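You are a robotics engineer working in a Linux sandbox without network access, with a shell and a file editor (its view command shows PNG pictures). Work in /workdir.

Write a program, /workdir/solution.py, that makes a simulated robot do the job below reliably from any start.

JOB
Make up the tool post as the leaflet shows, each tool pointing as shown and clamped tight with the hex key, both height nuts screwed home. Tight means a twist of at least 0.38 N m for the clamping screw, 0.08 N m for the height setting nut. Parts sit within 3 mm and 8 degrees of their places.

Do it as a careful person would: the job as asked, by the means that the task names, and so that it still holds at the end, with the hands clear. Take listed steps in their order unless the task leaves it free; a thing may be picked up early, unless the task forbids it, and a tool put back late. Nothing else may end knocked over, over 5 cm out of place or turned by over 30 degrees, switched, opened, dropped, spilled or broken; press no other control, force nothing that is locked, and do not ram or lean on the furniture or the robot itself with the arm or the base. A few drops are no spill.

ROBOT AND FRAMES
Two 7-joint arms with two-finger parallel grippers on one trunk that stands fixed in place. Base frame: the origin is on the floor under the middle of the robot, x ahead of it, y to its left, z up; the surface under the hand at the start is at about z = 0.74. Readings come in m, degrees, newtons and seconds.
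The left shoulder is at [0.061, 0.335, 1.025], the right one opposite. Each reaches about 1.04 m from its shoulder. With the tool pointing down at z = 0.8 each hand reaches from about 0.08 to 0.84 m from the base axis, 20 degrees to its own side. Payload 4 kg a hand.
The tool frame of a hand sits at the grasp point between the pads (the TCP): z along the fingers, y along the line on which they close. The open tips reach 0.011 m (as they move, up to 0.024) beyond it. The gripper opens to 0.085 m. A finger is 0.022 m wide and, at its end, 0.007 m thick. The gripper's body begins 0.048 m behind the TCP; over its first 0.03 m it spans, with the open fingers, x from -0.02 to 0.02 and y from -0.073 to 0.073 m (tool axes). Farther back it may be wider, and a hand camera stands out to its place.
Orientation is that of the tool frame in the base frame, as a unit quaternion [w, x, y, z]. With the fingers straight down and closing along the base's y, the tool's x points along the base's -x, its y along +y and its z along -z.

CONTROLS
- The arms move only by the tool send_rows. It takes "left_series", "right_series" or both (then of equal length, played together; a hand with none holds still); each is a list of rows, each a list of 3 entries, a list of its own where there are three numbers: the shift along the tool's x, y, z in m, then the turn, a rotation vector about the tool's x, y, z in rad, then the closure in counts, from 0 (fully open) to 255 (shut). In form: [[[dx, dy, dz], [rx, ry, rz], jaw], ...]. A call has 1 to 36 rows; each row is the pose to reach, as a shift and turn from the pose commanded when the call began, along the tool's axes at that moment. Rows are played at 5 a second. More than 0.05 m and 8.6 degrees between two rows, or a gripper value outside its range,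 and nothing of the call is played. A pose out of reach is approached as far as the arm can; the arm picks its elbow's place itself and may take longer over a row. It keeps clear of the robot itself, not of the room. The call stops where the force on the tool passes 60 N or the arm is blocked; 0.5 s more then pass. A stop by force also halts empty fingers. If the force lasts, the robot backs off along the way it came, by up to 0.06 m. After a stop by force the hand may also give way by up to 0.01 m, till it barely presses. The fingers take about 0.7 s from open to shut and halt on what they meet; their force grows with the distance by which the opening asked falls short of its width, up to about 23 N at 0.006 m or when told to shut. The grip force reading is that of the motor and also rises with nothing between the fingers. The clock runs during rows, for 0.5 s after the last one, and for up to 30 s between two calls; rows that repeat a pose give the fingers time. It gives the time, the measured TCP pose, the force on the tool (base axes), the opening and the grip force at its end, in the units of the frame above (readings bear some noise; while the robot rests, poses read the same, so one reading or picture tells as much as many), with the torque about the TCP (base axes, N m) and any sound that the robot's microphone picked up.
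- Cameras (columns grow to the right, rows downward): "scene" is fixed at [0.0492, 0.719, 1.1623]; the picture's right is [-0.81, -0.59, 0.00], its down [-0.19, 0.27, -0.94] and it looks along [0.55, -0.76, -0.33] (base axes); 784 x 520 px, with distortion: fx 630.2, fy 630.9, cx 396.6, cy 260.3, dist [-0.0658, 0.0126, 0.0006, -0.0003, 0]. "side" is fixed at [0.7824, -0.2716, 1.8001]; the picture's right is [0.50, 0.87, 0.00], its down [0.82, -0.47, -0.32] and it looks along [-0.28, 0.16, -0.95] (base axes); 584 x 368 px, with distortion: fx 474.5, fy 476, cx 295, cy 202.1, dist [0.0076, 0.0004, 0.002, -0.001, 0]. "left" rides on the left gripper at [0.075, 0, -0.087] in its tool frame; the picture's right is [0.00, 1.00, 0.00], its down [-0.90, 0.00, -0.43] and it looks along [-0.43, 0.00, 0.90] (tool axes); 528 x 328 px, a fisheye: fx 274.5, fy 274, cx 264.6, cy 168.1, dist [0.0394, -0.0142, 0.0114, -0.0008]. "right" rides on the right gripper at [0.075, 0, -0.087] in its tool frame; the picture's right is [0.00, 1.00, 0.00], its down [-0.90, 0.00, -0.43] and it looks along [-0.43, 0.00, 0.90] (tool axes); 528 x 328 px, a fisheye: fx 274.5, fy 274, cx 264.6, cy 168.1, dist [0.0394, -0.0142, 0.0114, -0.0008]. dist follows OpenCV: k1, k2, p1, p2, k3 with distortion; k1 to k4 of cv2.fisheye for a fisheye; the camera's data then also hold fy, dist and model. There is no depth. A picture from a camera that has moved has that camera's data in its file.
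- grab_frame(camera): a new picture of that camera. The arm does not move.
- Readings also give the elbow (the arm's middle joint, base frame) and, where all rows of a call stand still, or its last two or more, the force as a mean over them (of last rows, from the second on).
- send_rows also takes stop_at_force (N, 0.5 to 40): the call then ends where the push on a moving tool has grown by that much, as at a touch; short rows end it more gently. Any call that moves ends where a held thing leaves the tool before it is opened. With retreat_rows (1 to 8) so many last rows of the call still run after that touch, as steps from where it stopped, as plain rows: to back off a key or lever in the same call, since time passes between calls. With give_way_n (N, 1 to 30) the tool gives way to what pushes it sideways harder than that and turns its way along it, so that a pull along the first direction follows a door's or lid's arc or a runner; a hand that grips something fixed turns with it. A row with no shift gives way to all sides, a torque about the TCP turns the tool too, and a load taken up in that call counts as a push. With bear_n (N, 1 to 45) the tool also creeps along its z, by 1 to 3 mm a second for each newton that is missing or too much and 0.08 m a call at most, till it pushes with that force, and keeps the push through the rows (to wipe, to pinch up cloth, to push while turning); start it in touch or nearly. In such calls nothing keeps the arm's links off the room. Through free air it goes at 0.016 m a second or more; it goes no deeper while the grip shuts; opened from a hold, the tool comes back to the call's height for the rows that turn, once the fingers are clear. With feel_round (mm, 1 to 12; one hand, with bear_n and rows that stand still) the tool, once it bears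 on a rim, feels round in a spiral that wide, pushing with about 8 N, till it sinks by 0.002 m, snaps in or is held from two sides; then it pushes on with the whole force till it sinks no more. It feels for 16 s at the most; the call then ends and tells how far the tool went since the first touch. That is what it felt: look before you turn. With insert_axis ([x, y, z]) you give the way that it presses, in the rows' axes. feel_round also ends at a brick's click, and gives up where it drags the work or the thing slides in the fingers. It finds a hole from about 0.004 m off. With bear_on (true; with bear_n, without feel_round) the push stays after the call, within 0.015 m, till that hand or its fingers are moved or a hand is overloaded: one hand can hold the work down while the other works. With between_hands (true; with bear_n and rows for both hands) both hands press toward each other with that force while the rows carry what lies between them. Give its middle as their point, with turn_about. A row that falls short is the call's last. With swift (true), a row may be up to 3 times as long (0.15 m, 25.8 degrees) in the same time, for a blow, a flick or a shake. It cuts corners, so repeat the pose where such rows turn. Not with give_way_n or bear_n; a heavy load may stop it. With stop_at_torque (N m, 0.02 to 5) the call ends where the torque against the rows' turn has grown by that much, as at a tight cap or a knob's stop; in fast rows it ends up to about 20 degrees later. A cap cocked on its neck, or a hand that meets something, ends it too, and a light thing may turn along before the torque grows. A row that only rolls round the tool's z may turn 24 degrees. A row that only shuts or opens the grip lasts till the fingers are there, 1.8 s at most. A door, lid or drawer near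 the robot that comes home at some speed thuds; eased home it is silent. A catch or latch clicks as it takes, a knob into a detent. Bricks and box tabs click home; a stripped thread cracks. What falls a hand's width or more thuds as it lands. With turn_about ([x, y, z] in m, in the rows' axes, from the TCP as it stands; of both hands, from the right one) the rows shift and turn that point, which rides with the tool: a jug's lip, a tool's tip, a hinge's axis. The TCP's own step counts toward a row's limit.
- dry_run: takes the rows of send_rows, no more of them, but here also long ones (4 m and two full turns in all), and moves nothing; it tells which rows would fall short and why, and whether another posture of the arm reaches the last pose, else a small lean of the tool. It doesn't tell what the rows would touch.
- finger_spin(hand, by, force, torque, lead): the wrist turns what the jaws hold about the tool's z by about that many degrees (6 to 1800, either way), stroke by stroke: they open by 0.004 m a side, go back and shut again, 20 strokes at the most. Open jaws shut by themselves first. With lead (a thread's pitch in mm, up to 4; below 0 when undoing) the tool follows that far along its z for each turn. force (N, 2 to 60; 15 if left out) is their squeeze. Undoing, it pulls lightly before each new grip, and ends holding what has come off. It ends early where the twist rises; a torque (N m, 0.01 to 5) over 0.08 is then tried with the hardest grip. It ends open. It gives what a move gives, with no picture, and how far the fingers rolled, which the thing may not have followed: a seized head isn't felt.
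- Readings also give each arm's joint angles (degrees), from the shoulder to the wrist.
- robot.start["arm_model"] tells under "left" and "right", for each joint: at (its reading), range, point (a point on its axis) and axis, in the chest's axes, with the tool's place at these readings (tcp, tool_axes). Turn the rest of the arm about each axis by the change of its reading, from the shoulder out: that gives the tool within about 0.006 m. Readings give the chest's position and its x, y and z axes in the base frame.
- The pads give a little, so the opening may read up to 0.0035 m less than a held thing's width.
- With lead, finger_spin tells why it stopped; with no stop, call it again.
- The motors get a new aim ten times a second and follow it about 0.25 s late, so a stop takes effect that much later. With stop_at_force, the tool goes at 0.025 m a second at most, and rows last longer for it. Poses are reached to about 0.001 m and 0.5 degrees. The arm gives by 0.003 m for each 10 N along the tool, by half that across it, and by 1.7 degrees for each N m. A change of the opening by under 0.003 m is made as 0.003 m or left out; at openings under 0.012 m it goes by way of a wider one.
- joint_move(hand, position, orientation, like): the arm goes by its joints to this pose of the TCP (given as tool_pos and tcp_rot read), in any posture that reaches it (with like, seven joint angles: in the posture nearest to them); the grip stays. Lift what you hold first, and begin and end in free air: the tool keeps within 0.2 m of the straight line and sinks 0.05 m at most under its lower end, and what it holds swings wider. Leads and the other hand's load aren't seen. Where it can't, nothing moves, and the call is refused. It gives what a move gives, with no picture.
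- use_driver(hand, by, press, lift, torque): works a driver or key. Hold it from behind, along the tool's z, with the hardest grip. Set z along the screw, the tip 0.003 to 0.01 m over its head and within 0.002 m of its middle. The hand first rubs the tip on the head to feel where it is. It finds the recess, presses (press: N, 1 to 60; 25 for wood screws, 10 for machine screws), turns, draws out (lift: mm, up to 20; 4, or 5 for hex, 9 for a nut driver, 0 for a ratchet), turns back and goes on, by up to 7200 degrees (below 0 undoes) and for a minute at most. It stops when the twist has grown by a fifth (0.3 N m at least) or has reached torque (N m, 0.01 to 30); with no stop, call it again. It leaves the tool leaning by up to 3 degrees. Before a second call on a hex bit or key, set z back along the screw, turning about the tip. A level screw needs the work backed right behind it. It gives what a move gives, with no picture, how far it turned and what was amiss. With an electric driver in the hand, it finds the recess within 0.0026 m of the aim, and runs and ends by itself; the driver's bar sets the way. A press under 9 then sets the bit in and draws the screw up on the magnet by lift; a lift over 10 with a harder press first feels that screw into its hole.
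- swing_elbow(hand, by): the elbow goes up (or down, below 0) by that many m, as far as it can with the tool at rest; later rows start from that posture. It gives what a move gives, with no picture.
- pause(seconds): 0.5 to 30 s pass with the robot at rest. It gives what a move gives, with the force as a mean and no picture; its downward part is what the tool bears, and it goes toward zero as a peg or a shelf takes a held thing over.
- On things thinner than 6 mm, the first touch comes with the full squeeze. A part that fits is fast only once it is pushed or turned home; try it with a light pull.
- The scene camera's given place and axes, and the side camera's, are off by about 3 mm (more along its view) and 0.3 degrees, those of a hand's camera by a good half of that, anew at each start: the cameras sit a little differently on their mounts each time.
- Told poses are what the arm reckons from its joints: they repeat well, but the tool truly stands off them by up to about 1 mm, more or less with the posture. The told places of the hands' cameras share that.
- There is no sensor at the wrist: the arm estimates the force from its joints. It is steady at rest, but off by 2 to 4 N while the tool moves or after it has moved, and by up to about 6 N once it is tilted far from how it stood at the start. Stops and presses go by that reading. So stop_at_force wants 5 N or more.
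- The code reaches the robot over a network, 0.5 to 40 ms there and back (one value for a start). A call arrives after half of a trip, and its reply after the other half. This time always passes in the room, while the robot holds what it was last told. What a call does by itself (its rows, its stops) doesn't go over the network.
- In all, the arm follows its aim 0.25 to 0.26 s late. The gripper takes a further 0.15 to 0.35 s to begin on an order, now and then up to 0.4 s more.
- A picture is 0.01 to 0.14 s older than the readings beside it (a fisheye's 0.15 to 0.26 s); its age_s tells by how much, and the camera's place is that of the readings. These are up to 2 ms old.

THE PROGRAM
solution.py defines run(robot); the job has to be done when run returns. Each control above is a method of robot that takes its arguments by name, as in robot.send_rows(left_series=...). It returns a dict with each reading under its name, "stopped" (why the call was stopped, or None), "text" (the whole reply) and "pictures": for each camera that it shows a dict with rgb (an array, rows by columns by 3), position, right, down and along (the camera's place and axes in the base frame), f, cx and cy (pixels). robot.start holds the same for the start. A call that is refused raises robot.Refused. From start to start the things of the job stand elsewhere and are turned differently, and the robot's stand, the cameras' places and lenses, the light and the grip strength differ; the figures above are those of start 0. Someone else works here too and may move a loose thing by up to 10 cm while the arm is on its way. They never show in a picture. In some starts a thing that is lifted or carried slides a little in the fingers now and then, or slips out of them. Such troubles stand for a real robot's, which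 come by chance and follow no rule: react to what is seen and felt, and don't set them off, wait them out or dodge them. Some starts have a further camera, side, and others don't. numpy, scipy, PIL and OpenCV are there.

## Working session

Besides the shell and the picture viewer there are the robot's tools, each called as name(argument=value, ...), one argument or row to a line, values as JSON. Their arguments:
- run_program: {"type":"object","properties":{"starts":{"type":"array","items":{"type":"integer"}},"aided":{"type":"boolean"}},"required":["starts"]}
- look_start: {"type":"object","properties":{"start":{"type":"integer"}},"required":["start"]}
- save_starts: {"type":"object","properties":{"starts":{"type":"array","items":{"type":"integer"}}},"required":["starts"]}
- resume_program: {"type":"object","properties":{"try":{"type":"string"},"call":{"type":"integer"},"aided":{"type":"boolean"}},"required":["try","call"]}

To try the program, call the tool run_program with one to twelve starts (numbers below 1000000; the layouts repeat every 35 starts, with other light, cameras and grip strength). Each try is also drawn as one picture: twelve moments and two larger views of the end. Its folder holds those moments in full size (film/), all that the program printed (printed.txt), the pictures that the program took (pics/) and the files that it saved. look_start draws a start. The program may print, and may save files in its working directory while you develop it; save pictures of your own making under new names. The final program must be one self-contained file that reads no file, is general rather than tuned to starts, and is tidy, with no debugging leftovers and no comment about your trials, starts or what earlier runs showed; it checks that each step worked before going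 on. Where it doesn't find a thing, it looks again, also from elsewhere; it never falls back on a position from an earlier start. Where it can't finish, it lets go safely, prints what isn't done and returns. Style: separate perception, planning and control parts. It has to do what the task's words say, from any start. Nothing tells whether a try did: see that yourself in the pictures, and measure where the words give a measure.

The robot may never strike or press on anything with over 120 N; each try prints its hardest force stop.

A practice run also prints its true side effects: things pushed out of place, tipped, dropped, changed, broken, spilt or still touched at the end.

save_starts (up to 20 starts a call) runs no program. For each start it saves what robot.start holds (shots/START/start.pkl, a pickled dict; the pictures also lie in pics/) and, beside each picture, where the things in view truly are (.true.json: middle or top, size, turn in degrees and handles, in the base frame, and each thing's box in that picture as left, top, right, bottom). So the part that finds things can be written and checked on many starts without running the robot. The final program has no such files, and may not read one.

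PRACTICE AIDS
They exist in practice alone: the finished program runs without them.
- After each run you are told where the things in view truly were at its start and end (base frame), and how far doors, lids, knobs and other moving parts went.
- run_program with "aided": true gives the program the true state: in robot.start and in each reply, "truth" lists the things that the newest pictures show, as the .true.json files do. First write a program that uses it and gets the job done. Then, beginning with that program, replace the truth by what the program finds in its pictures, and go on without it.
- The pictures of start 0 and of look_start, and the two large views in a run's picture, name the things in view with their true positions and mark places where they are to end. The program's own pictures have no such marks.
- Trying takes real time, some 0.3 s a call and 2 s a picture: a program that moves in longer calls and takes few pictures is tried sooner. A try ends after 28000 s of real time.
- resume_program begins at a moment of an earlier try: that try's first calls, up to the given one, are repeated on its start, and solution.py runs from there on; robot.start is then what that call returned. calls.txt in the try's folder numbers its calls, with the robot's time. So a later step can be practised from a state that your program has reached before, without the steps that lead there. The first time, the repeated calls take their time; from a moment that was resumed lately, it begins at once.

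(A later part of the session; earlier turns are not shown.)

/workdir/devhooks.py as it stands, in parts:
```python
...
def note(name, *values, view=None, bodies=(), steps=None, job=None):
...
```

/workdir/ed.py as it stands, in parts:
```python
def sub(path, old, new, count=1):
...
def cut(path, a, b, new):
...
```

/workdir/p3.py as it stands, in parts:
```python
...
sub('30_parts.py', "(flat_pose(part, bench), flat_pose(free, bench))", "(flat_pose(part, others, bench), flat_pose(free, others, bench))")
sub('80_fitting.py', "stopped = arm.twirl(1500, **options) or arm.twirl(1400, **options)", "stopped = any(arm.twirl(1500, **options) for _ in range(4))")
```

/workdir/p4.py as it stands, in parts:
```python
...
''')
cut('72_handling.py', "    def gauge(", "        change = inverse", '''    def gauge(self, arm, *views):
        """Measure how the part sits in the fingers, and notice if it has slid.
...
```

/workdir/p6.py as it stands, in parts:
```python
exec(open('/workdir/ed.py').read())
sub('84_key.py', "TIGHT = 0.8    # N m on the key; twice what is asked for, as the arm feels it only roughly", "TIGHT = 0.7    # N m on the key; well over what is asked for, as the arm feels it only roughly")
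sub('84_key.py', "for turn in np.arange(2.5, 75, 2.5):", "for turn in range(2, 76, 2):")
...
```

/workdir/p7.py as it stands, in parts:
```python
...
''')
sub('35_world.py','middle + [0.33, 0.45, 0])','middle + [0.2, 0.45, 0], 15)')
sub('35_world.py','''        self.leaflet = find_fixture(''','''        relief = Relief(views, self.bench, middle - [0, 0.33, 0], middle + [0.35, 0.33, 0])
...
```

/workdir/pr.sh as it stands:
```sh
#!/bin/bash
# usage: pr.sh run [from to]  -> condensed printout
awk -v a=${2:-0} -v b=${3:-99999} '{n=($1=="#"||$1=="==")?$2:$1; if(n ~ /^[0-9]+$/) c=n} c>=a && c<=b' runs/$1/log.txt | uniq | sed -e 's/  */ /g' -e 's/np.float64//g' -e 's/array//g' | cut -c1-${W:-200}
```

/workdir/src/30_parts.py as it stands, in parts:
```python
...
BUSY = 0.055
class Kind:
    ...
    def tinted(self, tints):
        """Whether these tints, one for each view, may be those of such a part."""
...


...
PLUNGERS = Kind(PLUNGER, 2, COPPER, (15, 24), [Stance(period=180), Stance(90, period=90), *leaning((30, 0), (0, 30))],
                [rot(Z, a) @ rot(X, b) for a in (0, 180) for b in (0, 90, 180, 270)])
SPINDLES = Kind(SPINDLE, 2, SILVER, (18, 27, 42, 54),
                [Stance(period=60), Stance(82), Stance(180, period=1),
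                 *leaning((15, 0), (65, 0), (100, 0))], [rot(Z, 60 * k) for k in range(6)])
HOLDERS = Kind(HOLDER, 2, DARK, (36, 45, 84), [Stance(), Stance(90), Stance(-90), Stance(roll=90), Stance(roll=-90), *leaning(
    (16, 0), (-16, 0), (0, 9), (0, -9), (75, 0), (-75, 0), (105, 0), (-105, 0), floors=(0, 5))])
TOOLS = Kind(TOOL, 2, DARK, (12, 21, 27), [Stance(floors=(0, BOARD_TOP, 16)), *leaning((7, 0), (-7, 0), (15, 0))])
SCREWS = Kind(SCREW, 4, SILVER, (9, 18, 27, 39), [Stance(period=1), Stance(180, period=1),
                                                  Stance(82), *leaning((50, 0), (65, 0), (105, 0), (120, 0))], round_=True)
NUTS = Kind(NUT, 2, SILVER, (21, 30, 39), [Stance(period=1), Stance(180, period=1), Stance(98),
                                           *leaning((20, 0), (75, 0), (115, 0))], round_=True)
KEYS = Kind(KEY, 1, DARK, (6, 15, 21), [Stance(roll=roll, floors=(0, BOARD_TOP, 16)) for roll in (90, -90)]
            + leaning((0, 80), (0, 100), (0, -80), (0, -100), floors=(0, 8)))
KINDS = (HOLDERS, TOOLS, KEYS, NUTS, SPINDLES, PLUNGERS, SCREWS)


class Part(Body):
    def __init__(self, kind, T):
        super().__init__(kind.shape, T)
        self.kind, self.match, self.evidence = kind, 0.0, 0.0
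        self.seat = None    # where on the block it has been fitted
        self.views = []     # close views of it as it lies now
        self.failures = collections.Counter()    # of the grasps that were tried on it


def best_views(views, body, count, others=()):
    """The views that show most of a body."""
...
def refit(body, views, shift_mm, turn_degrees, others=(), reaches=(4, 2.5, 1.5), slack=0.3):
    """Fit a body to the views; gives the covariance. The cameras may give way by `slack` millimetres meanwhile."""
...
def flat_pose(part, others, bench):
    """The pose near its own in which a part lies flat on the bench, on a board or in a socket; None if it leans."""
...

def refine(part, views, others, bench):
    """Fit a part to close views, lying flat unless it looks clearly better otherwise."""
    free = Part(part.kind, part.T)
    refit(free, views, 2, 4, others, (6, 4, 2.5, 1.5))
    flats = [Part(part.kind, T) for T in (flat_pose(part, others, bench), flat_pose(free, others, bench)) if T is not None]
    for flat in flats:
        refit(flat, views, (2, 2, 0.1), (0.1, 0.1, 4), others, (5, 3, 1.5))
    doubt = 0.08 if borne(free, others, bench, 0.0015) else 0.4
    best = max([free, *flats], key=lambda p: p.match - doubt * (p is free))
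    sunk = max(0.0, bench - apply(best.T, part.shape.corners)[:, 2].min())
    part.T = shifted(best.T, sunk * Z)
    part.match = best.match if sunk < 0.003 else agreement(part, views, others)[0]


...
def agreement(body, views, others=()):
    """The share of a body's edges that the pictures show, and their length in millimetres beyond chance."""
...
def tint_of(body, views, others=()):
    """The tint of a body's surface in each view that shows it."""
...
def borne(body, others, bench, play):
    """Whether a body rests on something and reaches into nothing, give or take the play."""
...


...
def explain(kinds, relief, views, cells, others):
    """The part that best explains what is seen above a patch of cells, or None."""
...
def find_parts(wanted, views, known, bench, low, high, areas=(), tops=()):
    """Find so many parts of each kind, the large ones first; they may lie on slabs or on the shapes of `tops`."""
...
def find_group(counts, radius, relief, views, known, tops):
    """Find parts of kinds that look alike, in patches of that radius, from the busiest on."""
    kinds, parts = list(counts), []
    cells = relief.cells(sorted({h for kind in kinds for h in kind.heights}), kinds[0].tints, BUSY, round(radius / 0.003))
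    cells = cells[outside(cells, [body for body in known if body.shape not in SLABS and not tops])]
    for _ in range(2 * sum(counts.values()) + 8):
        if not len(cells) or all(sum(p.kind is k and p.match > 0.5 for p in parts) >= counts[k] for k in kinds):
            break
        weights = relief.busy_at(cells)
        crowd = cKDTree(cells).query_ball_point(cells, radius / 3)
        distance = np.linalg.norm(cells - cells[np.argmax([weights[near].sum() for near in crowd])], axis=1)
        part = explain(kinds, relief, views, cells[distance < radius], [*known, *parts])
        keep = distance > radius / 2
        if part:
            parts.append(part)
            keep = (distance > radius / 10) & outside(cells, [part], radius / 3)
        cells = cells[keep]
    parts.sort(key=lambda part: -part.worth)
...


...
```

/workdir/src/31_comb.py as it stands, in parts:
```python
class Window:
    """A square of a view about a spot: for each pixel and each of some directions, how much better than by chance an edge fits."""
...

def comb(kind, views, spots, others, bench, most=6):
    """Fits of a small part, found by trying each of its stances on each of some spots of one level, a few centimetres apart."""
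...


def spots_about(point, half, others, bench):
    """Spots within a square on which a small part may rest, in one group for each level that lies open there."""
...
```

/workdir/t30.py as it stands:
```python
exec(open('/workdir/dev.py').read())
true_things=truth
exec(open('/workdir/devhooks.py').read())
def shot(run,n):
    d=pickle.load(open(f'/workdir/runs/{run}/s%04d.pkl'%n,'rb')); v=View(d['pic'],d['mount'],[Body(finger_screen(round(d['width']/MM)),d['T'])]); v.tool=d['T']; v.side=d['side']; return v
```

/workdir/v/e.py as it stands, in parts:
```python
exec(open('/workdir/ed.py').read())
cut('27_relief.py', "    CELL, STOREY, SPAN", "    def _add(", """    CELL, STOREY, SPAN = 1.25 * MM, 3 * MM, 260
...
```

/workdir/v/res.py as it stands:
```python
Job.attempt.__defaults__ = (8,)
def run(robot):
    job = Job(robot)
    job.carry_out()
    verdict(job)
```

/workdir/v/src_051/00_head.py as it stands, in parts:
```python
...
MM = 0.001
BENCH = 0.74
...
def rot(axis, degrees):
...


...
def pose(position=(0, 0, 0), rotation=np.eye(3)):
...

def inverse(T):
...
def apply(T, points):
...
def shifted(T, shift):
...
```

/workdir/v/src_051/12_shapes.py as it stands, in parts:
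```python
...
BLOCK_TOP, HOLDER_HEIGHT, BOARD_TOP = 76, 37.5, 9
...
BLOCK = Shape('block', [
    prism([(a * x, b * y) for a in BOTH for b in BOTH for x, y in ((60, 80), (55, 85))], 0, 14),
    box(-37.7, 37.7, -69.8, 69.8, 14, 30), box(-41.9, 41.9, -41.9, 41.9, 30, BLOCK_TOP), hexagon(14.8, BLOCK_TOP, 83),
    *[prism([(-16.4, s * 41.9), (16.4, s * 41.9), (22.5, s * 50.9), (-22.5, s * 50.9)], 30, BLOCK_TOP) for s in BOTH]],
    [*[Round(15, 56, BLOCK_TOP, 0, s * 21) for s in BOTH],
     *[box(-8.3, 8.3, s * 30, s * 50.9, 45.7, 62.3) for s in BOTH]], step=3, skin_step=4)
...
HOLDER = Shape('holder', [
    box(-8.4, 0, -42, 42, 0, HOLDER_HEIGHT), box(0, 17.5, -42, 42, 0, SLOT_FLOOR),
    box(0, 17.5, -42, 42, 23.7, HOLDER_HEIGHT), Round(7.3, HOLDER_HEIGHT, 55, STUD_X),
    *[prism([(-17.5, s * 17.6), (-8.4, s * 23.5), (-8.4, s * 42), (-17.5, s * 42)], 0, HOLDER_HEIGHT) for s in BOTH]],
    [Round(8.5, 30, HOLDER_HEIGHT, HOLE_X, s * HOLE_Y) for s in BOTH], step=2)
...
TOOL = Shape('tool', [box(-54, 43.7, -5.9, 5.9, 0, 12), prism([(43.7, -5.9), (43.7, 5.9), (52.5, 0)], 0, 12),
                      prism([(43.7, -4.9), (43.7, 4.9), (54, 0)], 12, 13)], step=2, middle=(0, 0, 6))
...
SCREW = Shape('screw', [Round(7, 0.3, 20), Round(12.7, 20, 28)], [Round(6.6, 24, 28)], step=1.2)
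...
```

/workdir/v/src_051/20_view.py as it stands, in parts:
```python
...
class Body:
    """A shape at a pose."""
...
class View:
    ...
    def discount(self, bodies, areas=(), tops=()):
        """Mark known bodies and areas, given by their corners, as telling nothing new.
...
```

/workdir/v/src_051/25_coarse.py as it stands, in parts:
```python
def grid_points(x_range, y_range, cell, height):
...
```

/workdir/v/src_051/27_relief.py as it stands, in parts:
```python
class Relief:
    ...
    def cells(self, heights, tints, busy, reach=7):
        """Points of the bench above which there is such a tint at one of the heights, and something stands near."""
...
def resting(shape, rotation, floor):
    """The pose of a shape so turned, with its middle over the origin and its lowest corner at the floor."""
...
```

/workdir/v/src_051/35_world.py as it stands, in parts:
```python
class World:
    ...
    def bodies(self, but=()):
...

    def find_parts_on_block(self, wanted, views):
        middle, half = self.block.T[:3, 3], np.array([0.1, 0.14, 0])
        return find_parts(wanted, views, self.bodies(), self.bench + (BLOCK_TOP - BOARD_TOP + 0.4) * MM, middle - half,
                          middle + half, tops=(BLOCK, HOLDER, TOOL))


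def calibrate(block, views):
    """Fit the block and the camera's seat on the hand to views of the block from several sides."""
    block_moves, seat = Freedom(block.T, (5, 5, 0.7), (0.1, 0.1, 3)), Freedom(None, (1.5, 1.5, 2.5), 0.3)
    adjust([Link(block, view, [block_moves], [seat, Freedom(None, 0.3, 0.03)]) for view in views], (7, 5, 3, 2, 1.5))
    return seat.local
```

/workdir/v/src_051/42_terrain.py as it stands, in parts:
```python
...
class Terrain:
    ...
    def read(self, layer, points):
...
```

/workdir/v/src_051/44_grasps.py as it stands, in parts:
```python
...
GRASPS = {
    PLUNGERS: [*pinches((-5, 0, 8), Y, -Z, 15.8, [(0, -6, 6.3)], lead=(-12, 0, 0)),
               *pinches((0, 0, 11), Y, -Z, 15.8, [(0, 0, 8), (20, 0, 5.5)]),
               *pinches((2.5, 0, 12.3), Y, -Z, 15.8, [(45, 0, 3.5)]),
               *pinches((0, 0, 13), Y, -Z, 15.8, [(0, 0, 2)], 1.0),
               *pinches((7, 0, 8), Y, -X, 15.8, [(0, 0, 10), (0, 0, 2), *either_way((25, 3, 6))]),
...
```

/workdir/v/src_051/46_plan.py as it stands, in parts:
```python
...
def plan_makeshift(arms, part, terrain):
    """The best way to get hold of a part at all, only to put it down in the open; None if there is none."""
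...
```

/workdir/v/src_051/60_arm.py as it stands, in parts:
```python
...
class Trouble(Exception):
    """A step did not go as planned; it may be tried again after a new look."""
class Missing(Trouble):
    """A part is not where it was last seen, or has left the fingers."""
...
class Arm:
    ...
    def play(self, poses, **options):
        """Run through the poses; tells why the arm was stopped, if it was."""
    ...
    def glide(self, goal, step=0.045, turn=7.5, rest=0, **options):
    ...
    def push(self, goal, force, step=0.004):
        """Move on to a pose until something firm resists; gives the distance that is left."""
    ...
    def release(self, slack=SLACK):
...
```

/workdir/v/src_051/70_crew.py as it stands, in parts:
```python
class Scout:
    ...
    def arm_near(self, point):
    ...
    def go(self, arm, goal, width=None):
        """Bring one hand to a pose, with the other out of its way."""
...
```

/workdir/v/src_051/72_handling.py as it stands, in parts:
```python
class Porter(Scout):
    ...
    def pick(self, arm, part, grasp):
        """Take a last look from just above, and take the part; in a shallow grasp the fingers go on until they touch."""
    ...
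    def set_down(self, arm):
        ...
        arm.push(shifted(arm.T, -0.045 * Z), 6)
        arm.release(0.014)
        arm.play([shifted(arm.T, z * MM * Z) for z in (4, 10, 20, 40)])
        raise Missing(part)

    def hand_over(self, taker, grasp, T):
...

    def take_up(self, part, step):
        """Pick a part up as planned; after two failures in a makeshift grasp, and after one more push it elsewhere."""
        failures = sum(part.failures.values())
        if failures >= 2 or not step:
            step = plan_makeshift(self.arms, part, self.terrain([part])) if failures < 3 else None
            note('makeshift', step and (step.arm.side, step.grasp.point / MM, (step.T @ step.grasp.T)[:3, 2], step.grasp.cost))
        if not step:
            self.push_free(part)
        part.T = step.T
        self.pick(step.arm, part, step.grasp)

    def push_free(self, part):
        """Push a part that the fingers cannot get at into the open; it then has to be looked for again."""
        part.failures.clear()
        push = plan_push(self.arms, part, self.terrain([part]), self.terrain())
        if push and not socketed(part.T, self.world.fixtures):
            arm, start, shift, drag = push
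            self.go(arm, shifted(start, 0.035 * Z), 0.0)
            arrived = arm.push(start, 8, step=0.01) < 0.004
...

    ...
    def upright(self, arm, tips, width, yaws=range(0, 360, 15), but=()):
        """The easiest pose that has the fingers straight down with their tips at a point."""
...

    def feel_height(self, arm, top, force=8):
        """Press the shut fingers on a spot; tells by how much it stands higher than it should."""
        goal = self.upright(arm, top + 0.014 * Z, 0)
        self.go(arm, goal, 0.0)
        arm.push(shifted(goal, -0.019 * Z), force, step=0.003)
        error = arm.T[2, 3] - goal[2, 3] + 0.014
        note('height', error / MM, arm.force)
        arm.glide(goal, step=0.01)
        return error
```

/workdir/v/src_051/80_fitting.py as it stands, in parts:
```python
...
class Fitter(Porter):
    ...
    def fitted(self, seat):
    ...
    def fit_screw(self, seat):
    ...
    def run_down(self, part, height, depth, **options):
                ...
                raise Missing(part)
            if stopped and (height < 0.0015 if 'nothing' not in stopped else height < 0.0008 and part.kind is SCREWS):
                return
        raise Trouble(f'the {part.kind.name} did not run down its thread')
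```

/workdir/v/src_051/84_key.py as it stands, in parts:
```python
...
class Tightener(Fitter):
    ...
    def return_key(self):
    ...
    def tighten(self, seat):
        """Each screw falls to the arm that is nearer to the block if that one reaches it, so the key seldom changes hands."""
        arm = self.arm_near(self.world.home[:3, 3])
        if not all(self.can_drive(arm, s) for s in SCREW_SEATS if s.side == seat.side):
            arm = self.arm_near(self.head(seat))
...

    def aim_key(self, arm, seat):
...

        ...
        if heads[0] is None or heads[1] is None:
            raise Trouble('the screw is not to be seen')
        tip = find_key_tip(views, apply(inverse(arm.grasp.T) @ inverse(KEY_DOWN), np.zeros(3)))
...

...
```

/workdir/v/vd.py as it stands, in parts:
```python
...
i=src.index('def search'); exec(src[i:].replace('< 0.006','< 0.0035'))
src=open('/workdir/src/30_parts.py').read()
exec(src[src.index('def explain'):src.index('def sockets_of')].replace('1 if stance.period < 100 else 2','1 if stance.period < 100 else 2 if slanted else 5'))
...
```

```bash
cd /workdir && for r in 051_start29:1180:1245 051_start31:935:993 051_start30:840:882; do IFS=: read a b c <<< $r; echo "--- $a"; W=150 ./pr.sh $a $b $c | grep -v -E 'DRIFT' | cut -c1-130 | awk 'NR%1==0' | tail -48; done
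```

```text
--- 051_start29
 1181 gauge [ 0.22 -0.41 0.23] [ 0.53 0.2 -0.08] 0.7 TRUE [ 1.81 0.65 -0.19] yaw 178.0 86 tilt 154 95.9 
 1181 plan key 0.01 place r g0 tilt0
 1190 block [ 0.54 0.55 -0. ] 0.68 
 1190 tip [ 1. 0.1 42.15] [0.7 0.75 0.8 0.71 0.51 0.46] 
 # 1192 2625.2 send_rows ['stopped in row 6 (right hand): force'] [-0.3 -1.4 -0.5]
 # 1193 2626.5 send_rows ['stopped in row 4 (right hand): force'] [ 0.2 -1.7 -1.2]
 1193 rim 3.17 error [-0.29 0.1 0. ] [-0.45 -0.25 0. ] [-0.51 0. 45.32] 
 1197 lap 0 [-1.1 -0.9 0.01] [-0.7 -1.8 5. ] 6.0 -0.06 
 1198 lap 1 [-0.24 0.01 0.01] [ 0.1 -0.2 4.6] 6.0 0.13 
 1199 lap 2 [0.43 0.34 0.21] [ 0.1 -0.7 6.3] 6.0 -0.15 
 1200 lap 3 [-0.41 0.85 0.71] [-0.4 -2.1 4.3] 6.0 0.03 
 1201 lap 4 [-0.05 0.94 5.01] [ 2.1 -0.8 1.6] 6.0 -0.09 
 1205 key grip 6.0 [ 0.7 -0.6 0.1] 
 1206 wrench 2 0.09 [ 1.8 -1.2 0.9] 6.0 -0.25 
 1207 wrench 4 -0.0 [ 0. -0.2 1.5] 6.0 -0.13 
 1208 wrench 6 0.07 [ 1.3 -1.8 -0.4] 6.0 -0.03 
 1209 wrench 8 0.05 [ 0.9 -1.9 -1.1] 6.0 -0.09 
 1210 wrench 10 0.0 [ 0. -0.9 -0.9] 6.0 0.09 
 1211 wrench 12 -0.01 [ 0. 1.6 -1.2] 6.0 0.04 
 1212 wrench 14 0.07 [ 1.5 2.3 -0.7] 6.0 0.2 
 1213 wrench 16 0.13 [ 3. 4.1 -0.8] 6.0 0.0 
 1214 wrench 18 0.13 [ 3.4 5.3 -1.2] 6.0 0.2 
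 1215 wrench 20 0.25 [ 6.2 6.4 -0.7] 6.0 0.26 
 1216 wrench 22 0.26 [ 6.6 6.4 -1.2] 6.0 0.1 
 1217 wrench 24 0.32 [ 8.8 9.2 -1.7] 6.0 0.14 
 1218 wrench 26 0.29 [ 8.5 8.4 -0.7] 6.0 0.25 
 1219 wrench 28 0.32 [ 9.8 9.6 -1.6] 6.0 0.26 
 1220 wrench 30 0.37 [12.2 11.6 -1.6] 6.0 0.16 
 1221 wrench 32 0.41 [12.9 10.6 -1.4] 6.0 0.29 
 1222 wrench 34 0.39 [13.9 11.8 -2.1] 6.0 0.33 
 1223 ease 0.27 [11.1 12.3 -1.4] 6.0 
 1224 ease 0.21 [ 9.1 12.2 -1.5] 6.0 
 1225 ease 0.19 [ 7.6 10.6 -1.3] 6.3 
 1226 ease 0.1 [ 5.6 11.4 -0.9] 6.3 
 1235 standing [-0.06 -0.06 1.21] [ 2.27 -4.48 -0.34] 0.73 TRUE [ 0.44 0.04 -3.33] yaw 72.0 69 tilt 91 85.5 
 1239 key grip 6.0 [-0.4 -2.3 -0.8] 
tighten the near right screw: the key did not get the screw tight
== 1244 tighten the near right screw 5 t 2704.9 wall 2531 cpu 178
 1244 plan key 0.01 place r g0 tilt0
--- 051_start31
 939 block [ 0.09 0.32 -0. ] 0.69 
 939 tip [-0. -0.2 42.15] [0.43 0.75 0.73 0.58 0.49 0.49] 
 # 941 2684.5 send_rows ['stopped in row 8 (right hand): force'] [-1.5 -0.5 1.5]
 # 942 2685.8 send_rows ['stopped in row 4 (right hand): force'] [-1.2 -0.4 1.3]
 942 rim 0.0 error [-0.38 -0.04 0. ] [-0.31 -0.15 -0. ] [ 0.38 -0.16 42.15] 
 946 lap 0 [-0.08 0.21 4.92] [-2.8 -4.7 4.9] 6.1 0.04 
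 950 key grip 6.1 [-1.4 -3.6 2.6] 
 951 wrench 2 0.09 [ 1.5 0.7 -1.1] 6.1 0.05 
 952 wrench 4 0.1 [ 1.7 0.9 -1.4] 6.1 0.01 
 953 wrench 6 0.11 [-0.3 4.1 -2.1] 6.1 0.12 
 954 wrench 8 0.18 [ 1.9 3.3 -1.2] 6.1 0.01 
 955 wrench 10 0.08 [ 0.2 2.8 -2.7] 6.1 0.05 
 956 wrench 12 0.18 [ 1.1 5.3 -2.1] 6.1 0.09 
 957 wrench 14 0.26 [ 2.4 6.2 -2.2] 6.1 0.18 
 958 wrench 16 0.19 [ 0.9 6.5 -2.8] 6.1 0.22 
 959 wrench 18 0.14 [-0.1 7.2 -1.3] 6.1 0.4 
 960 wrench 20 0.26 [ 2.4 7.5 -1.3] 6.1 0.36 
 961 wrench 22 0.31 [ 3.4 8.5 -1.4] 6.1 0.26 
 962 wrench 24 0.3 [ 2.8 10. -1.4] 6.1 0.3 
 963 wrench 26 0.45 [ 5.7 12.1 -1.8] 6.1 0.23 
 964 wrench 28 0.57 [ 8.1 13.6 -1.7] 6.1 0.3 
 965 wrench 30 0.61 [ 9.4 13.3 -1.1] 6.1 0.27 
 966 wrench 32 0.5 [ 7.3 15.4 -1.3] 6.1 0.24 
 967 wrench 34 0.58 [ 9.1 16.3 0.1] 6.1 0.25 
 968 ease 0.41 [ 5.6 15.5 -1.2] 6.1 
 969 ease 0.38 [ 4.8 13.4 -1.7] 6.1 
 970 ease 0.28 [ 2.5 13.4 -2.7] 6.3 
 971 ease 0.2 [ 0.5 12.6 -3.1] 6.3 
 972 ease 0.4 [ 3.1 14.6 -2.1] 6.3 
 973 ease 0.31 [ 1.3 13.1 -2.2] 6.3 
 974 ease 0.18 [-1.1 11.7 -0.4] 7.1 
 975 ease 0.1 [-3.5 12.3 -1.2] 7.1 
 984 standing [-1.15 -1.7 -0.84] [ 8.95 -2.96 1.35] 0.55 TRUE [ 0.93 -1.04 -1.56] yaw 109.0 138 tilt 91 87.2 
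 988 key grip 6.1 [-1.1 -0.6 1.5] 
tighten the near right screw: the key did not get the screw tight
== 993 tighten the near right screw 1 t 2755.8 wall 2409 cpu 130
 993 plan key 0.01 place r g0 tilt0
--- 051_start30
 844 hover [1.15 0.54 0.06] 0.85 TRUE [-0.35 2.76 -0.08] yaw -70.0 20 tilt 0 90.0 
 846 took 7.2 6.9 29.1 0.33 
 848 gauge [ 0.26 -0.04 0.05] [ 0.46 0.01 -0.13] 0.76 TRUE [-0.76 3.09 -0.16] yaw -70.0 20 tilt 0 90.0 
 848 plan key 6.01 pass r g0 tilt46 @[ 0.4 -0. 0.96] | place r g0 tilt0
 856 gauge [-1.55 1.39 0.07] [ 0.14 -0.22 0.91] 0.72 TRUE [0.2 0.34 0.24] yaw 0.0 100 tilt 47 101.0 
 860 took 6.0 6.0 [-0.3 -1. 1.7] [-1.9 1.6 -3.8] 
 863 gauge [-0. -0.03 -0.07] [ 0.26 -0.09 0.05] 0.68 TRUE [ 0.19 0.34 -0.67] yaw 0.0 100 tilt 46 101.1 
 863 plan key 0.01 place r g0 tilt0
 871 block [0.22 0.07 0. ] 0.67 
 871 tip [-0.6 0.2 42.15] [0.4 0.68 0.65 0.48 0.45 0.45] 
 # 873 2035.4 send_rows ['stopped in row 7 (right hand): force'] [-0.3 -0.6 1.5]
 # 874 2036.7 send_rows ['stopped in row 4 (right hand): force'] [-0.4 -0.4 1.2]
 874 rim 1.84 error [-0.42 0.06 0. ] [ 0.26 -0.49 -0. ] [-1.25 0.15 43.99] 
 878 lap 0 [-0.66 0.1 1.58] [-1.3 -2.5 4.7] 6.5 0.1 
 879 lap 1 [0.38 0.76 1.98] [-1.2 -1.6 4.7] 7.2 0.23 
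tighten the near left screw: the key did not get into the screw
== 882 tighten the near left screw 1 t 2049.7 wall 1938 cpu 154
 882 plan key 0.01 place r g0 tilt0
```

```bash
cd /workdir && grep -c -E "did not get to its place|met something" runs/04[7-9]*/log.txt runs/05*/log.txt | grep -v ':0'; python3 - <<'E'
exec(open('/workdir/ed.py').read())
cut('31_comb.py','def comb(','def spots_about','''def comb(kind, views, point, half, others, bench, most):
    """Likely poses of a small part within a square of a few centimetres, from trying each stance on each spot.

    Gives so many for each level, with their stances and the views that show them.
    """
    for spots in spots_about(point, half, others, bench):
        middle = spots.mean(0)
        shown = best_views(views, Body(SCREW, pose(middle)), 4, others)
        windows, guesses = [Window(view, middle + 0.008 * Z) for view in shown], []
        for stance in kind.stances * (len(windows) > 1):
            for yaw in range(0, stance.period, 15):
                body = Body(kind.shape, shifted(resting(kind.shape, rot(Z, yaw) @ stance.rotation, 0), middle))
                scores = sum(window.scores(body, spots - middle) for window in windows) / len(windows)
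                guesses.append((scores.max(), shifted(body.T, spots[scores.argmax()] - middle), stance))
        guesses.sort(key=lambda guess: -guess[0])
        yield from itertools.islice(((T, stance, shown) for score, T, stance in guesses[:8 * most]
                                     if score > 0.05 and borne(Body(kind.shape, T), others, bench, 0.004)), most)


def find_small(kinds, views, point, others, bench):
    """The small part that two views or more show within 15 mm of a point, at whatever height; or None."""
    parts = []
    for kind in kinds:
        for T, stance, shown in comb(kind, views, point, 0.015, others, bench, 4):
            part = Part(kind, T)
            refit(part, shown, stance.shift_mm, stance.turn_degrees, others)
            part.worth = part.evidence * part.match * (0.8 if stance.leaning else 1)
            if (part.match > 0.42 and sum(agreement(part, [view], others)[0] > 0.4 for view in shown) > 1
                    and borne(part, others, bench, 0.003) and kind.tinted(tint_of(part, shown, others))):
                parts.append(part)
    return max(parts, key=lambda part: part.worth, default=None)


''')
sub('30_parts.py','''KINDS = (HOLDERS, TOOLS, KEYS, NUTS, SPINDLES, PLUNGERS, SCREWS)
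''','''KINDS = (HOLDERS, TOOLS, KEYS, NUTS, SPINDLES, PLUNGERS, SCREWS)
SMALL = KINDS[3:]
''')
sub('30_parts.py','''    refine(part, views, others, bench)
    for _ in range(3):
        if part.match < (0.55''','''    refine(part, views, others, bench)
    if part.kind in SMALL and part.match < 0.6:
        starts += [T for T, _, _ in comb(part.kind, views, part.middle, 0.012, others, bench, 4)]
    for _ in range(3):
        if part.match < (0.55''')
sub('30_parts.py','''        part = explain(kinds, relief, views, cells[distance < radius], [*known, *parts])
''','''        part = explain(kinds, relief, views, cells[distance < radius], [*known, *parts])
        lacking = [kind for kind in kinds if kind in SMALL and sum(p.kind is kind for p in parts) < counts[kind]]
        if not part and weights[distance < radius].max() > 1.5 * BUSY:
            part = find_small(lacking, views, cells[distance < radius].mean(0), [*known, *parts], relief.bench)
''')
cut('35_world.py','    def find_parts_on_block','\n\ndef calibrate','''    def find_parts_on_block(self, wanted, views):
        """The large parts are looked for on top of the block, the small ones on its ledges too."""
        middle, half, tops = self.block.T[:3, 3], np.array([0.1, 0.14, 0]), (BLOCK, HOLDER, TOOL)
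        found = find_parts({kind: count for kind, count in wanted.items() if kind not in SMALL}, views, self.bodies(),
                           self.bench + (BLOCK_TOP - BOARD_TOP + 0.4) * MM, middle - half, middle + half, tops=tops)
        known = [*self.bodies(), *found]
        for view in views:
            view.discount(known, tops=tops)
        points = apply(self.block.T, grid_points((-0.045, 0.05), (-0.075, 0.08), 0.03, 0).reshape(-1, 3))
        for kind in (kind for kind in SMALL if wanted[kind]):
            parts = filter(None, (find_small([kind], views, point, known, self.bench) for point in points))
            found += sorted(parts, key=lambda part: -part.worth)[:1]
        return found
''')
sub('72_handling.py','''        arm.release(0.014)
        arm.play([shifted(arm.T, z * MM * Z) for z in (4, 10, 20, 40)])
        raise Missing(part)''','''        arm.release(0.014)
        arm.play([shifted(arm.T, z * MM * Z) for z in (4, 10, 20, 40)])
        part.failures.clear()
        raise Missing(part)''')
cut('72_handling.py','    def take_up(','    def push_free','''    def take_up(self, part, step):
        """Pick a part up as planned; after two failures in a makeshift grasp, and after one more push it elsewhere.

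        A makeshift grasp also serves for a small part that leans at a slant which the pictures leave in doubt.
        """
        failures, terrain = sum(part.failures.values()), self.terrain([part])
        if failures >= 2 or not step:
            step = plan_makeshift(self.arms, part, terrain) if failures < 3 else None
            note('makeshift', step and (step.arm.side, step.grasp.point / MM, (step.T @ step.grasp.T)[:3, 2], step.grasp.cost))
        elif part.kind in SMALL and part.match < 0.6 and flat_pose(part, self.world.fixtures, BENCH) is None:
            step = plan_makeshift(self.arms, part, terrain) or step
            note('askew', step.grasp in GRASPS[part.kind])
        if not step:
            self.push_free(part)
        part.T = step.T
        self.pick(step.arm, part, step.grasp)

''')
cut('72_handling.py','    def feel_height(',None,'''    def feel_height(self, arm, top, force=8):
        """Press the shut fingers on a spot of the tool post; tells by how much it stands higher than it should.

        The arm misjudges its own height a little, so what seems off is compared with the top of the block.
        """
        error = self.touch(arm, top, force)
        if 0.0012 < abs(error) < 0.005:
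            x, y, _ = np.sign(apply(inverse(self.world.block.T), top) - 0.01 * X)
            error -= np.clip(self.touch(arm, apply(self.world.block.T, np.array([29 * x, 29 * y, BLOCK_TOP]) * MM), force), -0.003, 0.003)
        return error

    def touch(self, arm, top, force):
        goal = self.upright(arm, top + 0.014 * Z, 0)
        self.go(arm, goal, 0.0)
        arm.push(shifted(goal, -0.019 * Z), force, step=0.003)
        error = arm.T[2, 3] - goal[2, 3] + 0.014
        note('height', error / MM, arm.force)
        arm.glide(goal, step=0.01)
        return error
''')
sub('80_fitting.py','''            if stopped and (height < 0.0015 if 'nothing' not in stopped else height < 0.0008 and part.kind is SCREWS):
                return''','''            slipped_off = part.kind is SCREWS and 'shut on nothing' in (stopped or '') and height < 0.0008
            if slipped_off or stopped and 'nothing' not in stopped and height < 0.0015:
                part.snug = True
                return''')
sub('30_parts.py','''        self.views = []     # close''','''        self.snug = False   # whether it has been run down its thread
        self.views = []     # close''')
sub('84_key.py','''        arm = self.arm_near(self.world.home[:3, 3])
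        if not all(''','''        if not (self.fitted(seat) and self.fitted(seat).snug):
            if any(arm.held and arm.held.kind is KEYS for arm in self.arms):
                self.return_key()
            self.fit_screw(seat)
        arm = self.arm_near(self.world.home[:3, 3])
        if not all(''')
sub('84_key.py','''            raise Trouble('the screw is not to be seen')''','''            self.fitted(seat).snug = False
            raise Missing(self.fitted(seat))''')
E
./f.sh; grep -n "tops" src/*.py
```

```text
runs/047_start19/log.txt:9
runs/048_start19/log.txt:2
runs/050_start12/log.txt:1
3439 solution.py
src/20_view.py:89:    def discount(self, bodies, areas=(), tops=()):
src/20_view.py:92:        Of flat slabs, and of the shapes whose `tops` are to be searched, only the edges are marked.
src/20_view.py:97:            if body.shape in tops:
src/30_parts.py:170:    tops = [Body(SPINDLE_TOP, T @ pose(rotation=rot(Z, yaw))) for yaw in (-20, 0, 20)]
src/30_parts.py:171:    for top in tops:
src/30_parts.py:173:    best = max(tops, key=lambda top: top.match)
src/30_parts.py:317:def find_parts(wanted, views, known, bench, low, high, areas=(), tops=()):
src/30_parts.py:318:    """Find so many parts of each kind, the large ones first; they may lie on slabs or on the shapes of `tops`."""
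src/30_parts.py:328:                view.discount([*known, *found], areas, tops)
src/30_parts.py:330:            found += find_group(counts, radius, Relief(views, bench, low, high, storeys), views, [*known, *found], tops)
src/30_parts.py:340:def find_group(counts, radius, relief, views, known, tops):
src/30_parts.py:344:    cells = cells[outside(cells, [body for body in known if body.shape not in SLABS and not tops])]
src/35_world.py:107:        middle, half, tops = self.block.T[:3, 3], np.array([0.1, 0.14, 0]), (BLOCK, HOLDER, TOOL)
src/35_world.py:109:                           self.bench + (BLOCK_TOP - BOARD_TOP + 0.4) * MM, middle - half, middle + half, tops=tops)
src/35_world.py:112:            view.discount(known, tops=tops)
src/42_terrain.py:102:        stops = [above(arm.T, terrain.bench + height), *[home] * detour, above(goal, terrain.bench + height)]
src/42_terrain.py:104:        for a, b in zip(stops, stops[1:]):
src/42_terrain.py:111:            return [*stops, goal]
```

```bash
cd /workdir && wc -l src/* && cat f.sh build.sh fi.sh && ls runs | tail -20
```

```text
   101 src/00_head.py
   143 src/10_solids.py
   107 src/12_shapes.py
   246 src/20_view.py
    23 src/25_coarse.py
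   184 src/27_relief.py
   369 src/30_parts.py
    80 src/31_comb.py
    89 src/32_key.py
   124 src/35_world.py
    72 src/40_reach.py
   112 src/42_terrain.py
    71 src/44_grasps.py
   276 src/46_plan.py
   167 src/60_arm.py
   225 src/70_crew.py
   209 src/72_handling.py
   349 src/80_fitting.py
   176 src/84_key.py
    97 src/86_shove.py
    72 src/90_job.py
    80 src/base0.py
    50 src/cam.py
  3422 total
#!/bin/bash
# usage: f.sh [tries] -> dev build of the whole job
cd /workdir; printf 'Job.attempt.__defaults__ = (%s,)\ndef run(robot):\n    job = Job(robot)\n    job.carry_out()\n    verdict(job)\n' "${1:-4}" > v/res.py; ./build.sh dev v/res.py
#!/bin/bash
# usage: build.sh dev [exp files]  -> development solution.py ; build.sh -> final
cd /workdir
if [ -n "$1" ]; then shift; cat src/[0-9]*.py devhooks.py "$@" > solution.py
else cat src/[0-9]*.py | grep -v -E '^\s*note\(|# dev$' > solution.py; fi
python3 -m py_compile solution.py && wc -l solution.py
#!/bin/bash
cd /workdir; ./f.sh ${1:-6} >/dev/null; ./build.sh dev inject.py v/res.py
049_start23
050_start12
050_start16
050_start23
050_start24
050_start25
050_start26
050_start27
050_start28
051_start25
051_start26
051_start27
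051_start28
051_start29
051_start30
051_start31
051_start32
051_start33
051_start34
sv
```

```bash
cd /workdir && cat src/31_comb.py && cat t34.py && cat t83.py t84.py t85.py
```

```text
class Window:
    """A square of a view about a spot: for each pixel and each of some directions, how much better than by chance an edge fits."""

    BINS, HALF = 12, 80

    def __init__(self, view, spot):
        self.view, self.corner = view, np.round(view.project(spot)) - self.HALF
        steps = np.dstack(np.meshgrid(*[np.arange(2 * self.HALF, dtype=np.float32)] * 2))
        patch = view.sample(view.smooth, self.corner + steps)
        usable = view.contains(self.corner + steps) & (view.sample(view.fresh, self.corner + steps) > 0)
        gx, gy = (cv2.Sobel(patch, cv2.CV_32F, *order, scale=0.125) for order in ((1, 0), (0, 1)))
        layers = []
        for x, y, _ in (level(180 * k / self.BINS) for k in range(self.BINS)):
            across, along = (np.linalg.norm(g, axis=2).astype(np.float32) for g in (gy * x - gx * y, gx * x + gy * y))
            crest = across >= np.maximum(*[view.sample(across, steps + sign * np.array([-y, x])) for sign in BOTH])
            contrast = (across - along).clip(0) ** 2 / (patch.mean(2) + 20) * (crest & usable)
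            layer = cv2.GaussianBlur(cv2.dilate(contrast / (contrast + view.faint ** 2), np.ones((3, 3))), (0, 0), 0.8)
            layers.append((layer - cv2.blur(layer, (25, 25)) - 0.1) * usable)
        self.layers = np.array(layers, np.float32)

    def scores(self, body, shifts):
        """How well the body's edges fit, with the body moved by each of the shifts."""
        points, tangents = body.shape.edges(apply(inverse(body.T), self.view.eye))
        pixels, slopes = self.view.linearise(apply(body.T, points))
        along = np.einsum('nij,nj->ni', slopes, tangents @ body.T[:3, :3].T)
        bins = np.round(np.arctan2(along[:, 1], along[:, 0]) / math.pi * self.BINS).astype(int) % self.BINS
        strides = [1, 2 * self.HALF]
        places = np.round(pixels - self.corner).astype(int) @ strides + bins * self.layers[0].size
        moves = np.round(shifts @ slopes.mean(0).T).astype(int) @ strides
        lengths = np.linalg.norm(along, axis=1)
        return self.layers.take(moves[:, None] + places, mode='clip') @ (lengths / lengths.sum())


def comb(kind, views, point, half, others, bench, most):
    """Likely poses of a small part within a square of a few centimetres, from trying each stance on each spot.

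    Gives so many for each level, with their stances and the views that show them.
    """
    for spots in spots_about(point, half, others, bench):
        middle = spots.mean(0)
        shown = best_views(views, Body(SCREW, pose(middle)), 4, others)
        windows, guesses = [Window(view, middle + 0.008 * Z) for view in shown], []
        for stance in kind.stances * (len(windows) > 1):
            for yaw in range(0, stance.period, 15):
                body = Body(kind.shape, shifted(resting(kind.shape, rot(Z, yaw) @ stance.rotation, 0), middle))
                scores = sum(window.scores(body, spots - middle) for window in windows) / len(windows)
                guesses.append((scores.max(), shifted(body.T, spots[scores.argmax()] - middle), stance))
        guesses.sort(key=lambda guess: -guess[0])
        yield from itertools.islice(((T, stance, shown) for score, T, stance in guesses[:8 * most]
                                     if score > 0.05 and borne(Body(kind.shape, T), others, bench, 0.004)), most)


def find_small(kinds, views, point, others, bench):
    """The small part that two views or more show within 15 mm of a point, at whatever height; or None."""
    parts = []
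    for kind in kinds:
        for T, stance, shown in comb(kind, views, point, 0.015, others, bench, 4):
            part = Part(kind, T)
            refit(part, shown, stance.shift_mm, stance.turn_degrees, others)
            part.worth = part.evidence * part.match * (0.8 if stance.leaning else 1)
            if (part.match > 0.42 and sum(agreement(part, [view], others)[0] > 0.4 for view in shown) > 1
                    and borne(part, others, bench, 0.003) and kind.tinted(tint_of(part, shown, others))):
                parts.append(part)
    return max(parts, key=lambda part: part.worth, default=None)


def spots_about(point, half, others, bench):
    """Spots within a square on which a small part may rest, in one group for each level that lies open there."""
    cells = point * [1, 1, 0] + grid_points((-half, half), (-half, half), 0.0015, 0).reshape(-1, 3)
    levels = np.full(len(cells), bench)
    for body in others:
        for solid in body.shape.solids:
            top = apply(body.T, solid.corners)[:, 2].max()
            levels[(levels < top) & (solid.depth(apply(inverse(body.T), cells + (top - 0.5 * MM) * Z)) < 0)] = top
    levels = np.round(levels, 3)
    for height, count in zip(*np.unique(levels, return_counts=True)):
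        if count > 30:
            yield cells[cKDTree(cells[levels == height]).query(cells)[0] < 0.009] + height * Z
exec(open('/workdir/t30.py').read())
def topmap(job, focus=None, half=0.12, name=None):
    t=job.terrain(); c=np.round((focus[:2]-t.ORIGIN)/MM).astype(int); h=int(half/MM)
    top=t.top[c[0]-h:c[0]+h,c[1]-h:c[1]+h][::-1,::-1]
    im=cv2.applyColorMap((np.sqrt(((top-BENCH)/0.09).clip(0,1))*255).astype(np.uint8),cv2.COLORMAP_VIRIDIS)
    return cv2.resize(im,(400,400),interpolation=cv2.INTER_NEAREST)
def why(job,part,goal):
    P=Planner(job.arms, job.terrain([part]), part, goal, job.rests_for(part))
    c,s=P.solve(); print(c,desc(s))
    for h,(arm,g) in enumerate(P.holds):
        if np.isfinite(P.strains[h,0].min()):
            k=P.strains[h,0].argmin(); T=P._tools(g,0)[k]; f,hd=(apply(T,p) for p in hand_points(round(g.width/MM))); f2,hd2=(apply(T,p) for p in hand_points(round(g.width/MM)+7))
            print(arm.side,h%len(GRASPS[part.kind]),g.point*1e3,round(P.strains[h,0,k],2),P._check_stand(h,0)[0],np.round(np.array([P.terrain.gap(f,1),P.terrain.gap(hd,3),P.terrain.gap(f2,1),P.terrain.gap(hd2,3)])*1e3,1))
def allshots(run,lo=0,hi=99999): return [shot(run,int(f[-8:-4])) for f in sorted(glob.glob(f'runs/{run}/s*.pkl')) if lo<=int(f[-8:-4])<=hi]
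exec(open('/workdir/t34.py').read())
CASES=[('051_start28/c0579',580,631,[0.698,0.215,0.75]),('051_start28/c0647',648,699,[0.698,0.215,0.75]),('051_start28/c0715',716,768,[0.698,0.215,0.75]),
('051_start32/c0500',501,554,[0.547,-0.403,0.751]),('051_start32/c0570',571,622,[0.547,-0.403,0.751]),('051_start32/c0638',639,690,[0.547,-0.403,0.751]),('051_start32/c0638',691,698,[0.547,-0.403,0.751]),
('051_start25/c0546',567,581,[0.621,-0.057,0.813]),('051_start25/c0641',660,676,[0.621,-0.057,0.813]),('051_start25/c0546',547,566,[0.621,-0.057,0.813])]
for state,lo,hi,true in CASES:
    true=np.array(true); job=restore(None,state); w=job.world; views=allshots(state.split('/')[0],lo,hi)
    top=bool(true[2]>0.8); tops=(BLOCK,HOLDER,TOOL)*top
    known=[b for b in w.bodies() if not(getattr(b,'kind',None) is SCREWS and np.linalg.norm((b.middle-true)[:2])<0.014)]
    for v in views: v.discount(known,() if top else w.blind_areas(),tops)
    t=time.process_time(); res=[p for spots in spots_about(true+[0.005,-0.006,0],0.015,known,BENCH) for p in comb(SCREWS,views,spots,known,BENCH)]
    print(state,'%.1f s'%(time.process_time()-t))
    for p in sorted(res,key=lambda p:-p.worth)[:4]: print('   score %.3f'%p.score,np.round((p.middle-true)/MM,1),'tilt',round(angle(p.T[:3,2],Z)),'head',round(heading(p.T[:3,2])),'match %.2f ev %.1f'%(p.match,p.evidence),p.each)
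exec(open('/workdir/t34.py').read())
CASES=[('051_start25/c0546',567,581,SCREWS,[0.621,-0.057,0.813]),('051_start25/c0641',660,676,SCREWS,[0.621,-0.057,0.813]),('051_start25/c0546',547,566,SCREWS,[0.621,-0.057,0.813]),
('051_start28/c0579',632,646,SCREWS,None),('051_start28/c0647',700,714,SCREWS,None),('051_start32/c0500',555,569,SCREWS,None),('051_start32/c0570',623,637,SCREWS,None),
('051_start28/c0579',632,646,NUTS,None),('051_start28/c0579',632,646,SPINDLES,None),('051_start28/c0579',632,646,PLUNGERS,None),('051_start32/c0500',555,569,NUTS,None),('051_start32/c0500',555,569,SPINDLES,None)]
for state,lo,hi,kind,true in CASES[int(sys.argv[1])::int(sys.argv[2])]:
    job=restore(None,state); w=job.world; views=allshots(state.split('/')[0],lo,hi); tops=(BLOCK,HOLDER,TOOL)
    known=[b for b in w.bodies() if not(true and getattr(b,'kind',None) is SCREWS and np.linalg.norm((b.middle-true)[:2])<0.014)]
    for v in views: v.discount(known,(),tops)
    t=time.process_time(); res=[p for x in np.arange(-45,46,30) for y in np.arange(-75,76,30) for spots in spots_about(apply(w.block.T,[x*MM,y*MM,0]),0.015,known,BENCH) for p in comb(kind,views,spots,known,BENCH,3)]
    print(state,kind.name,len(views),'%.1f s'%(time.process_time()-t))
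    for p in sorted(res,key=lambda p:-p.worth)[:4]: print('   ','TRUE' if true and np.linalg.norm(p.middle-true)<0.004 else '    ','score %.3f'%p.score,np.round(apply(inverse(w.block.T),p.middle)/MM),'tilt',round(angle(p.T[:3,2],Z)),'match %.2f ev %.1f'%(p.match,p.evidence),p.each)
exec(open('/workdir/t34.py').read())
CASES=[('051_start25/c0546',567,581,[-23,-86]),('051_start32/c0570',623,637,[20,-81]),('051_start32/c0570',623,637,[54,66]),('051_start32/c0500',555,569,[39,78]),('051_start28/c0647',700,714,[-53,52])]
ims=[]
for state,lo,hi,(x,y) in CASES:
    kind=SCREWS;job=restore(None,state); w=job.world; views=allshots(state.split('/')[0],lo,hi); tops=(BLOCK,HOLDER,TOOL)
    known=w.bodies()
    for v in views: v.discount(known,(),tops)
    res=[p for spots in spots_about(apply(w.block.T,[x*MM,y*MM,0]),0.015,known,BENCH) for p in comb(kind,views,spots,known,BENCH,3)]
    p=max(res,key=lambda p:p.worth); shown=best_views(views,p,5,known)
    print(p.match,p.evidence,tint_of(p,shown,known).tolist(),[len(Trace(p,v,2,known).points) for v in shown],[len(Trace(p,v,2).points) for v in shown])
    row=[overlay(v,[p,*known],300,half=45) for v in shown]; ims.append(np.hstack(row+[row[0]*0]*(5-len(row))))
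cv2.imwrite('v/a.png',np.vstack(ims))
```

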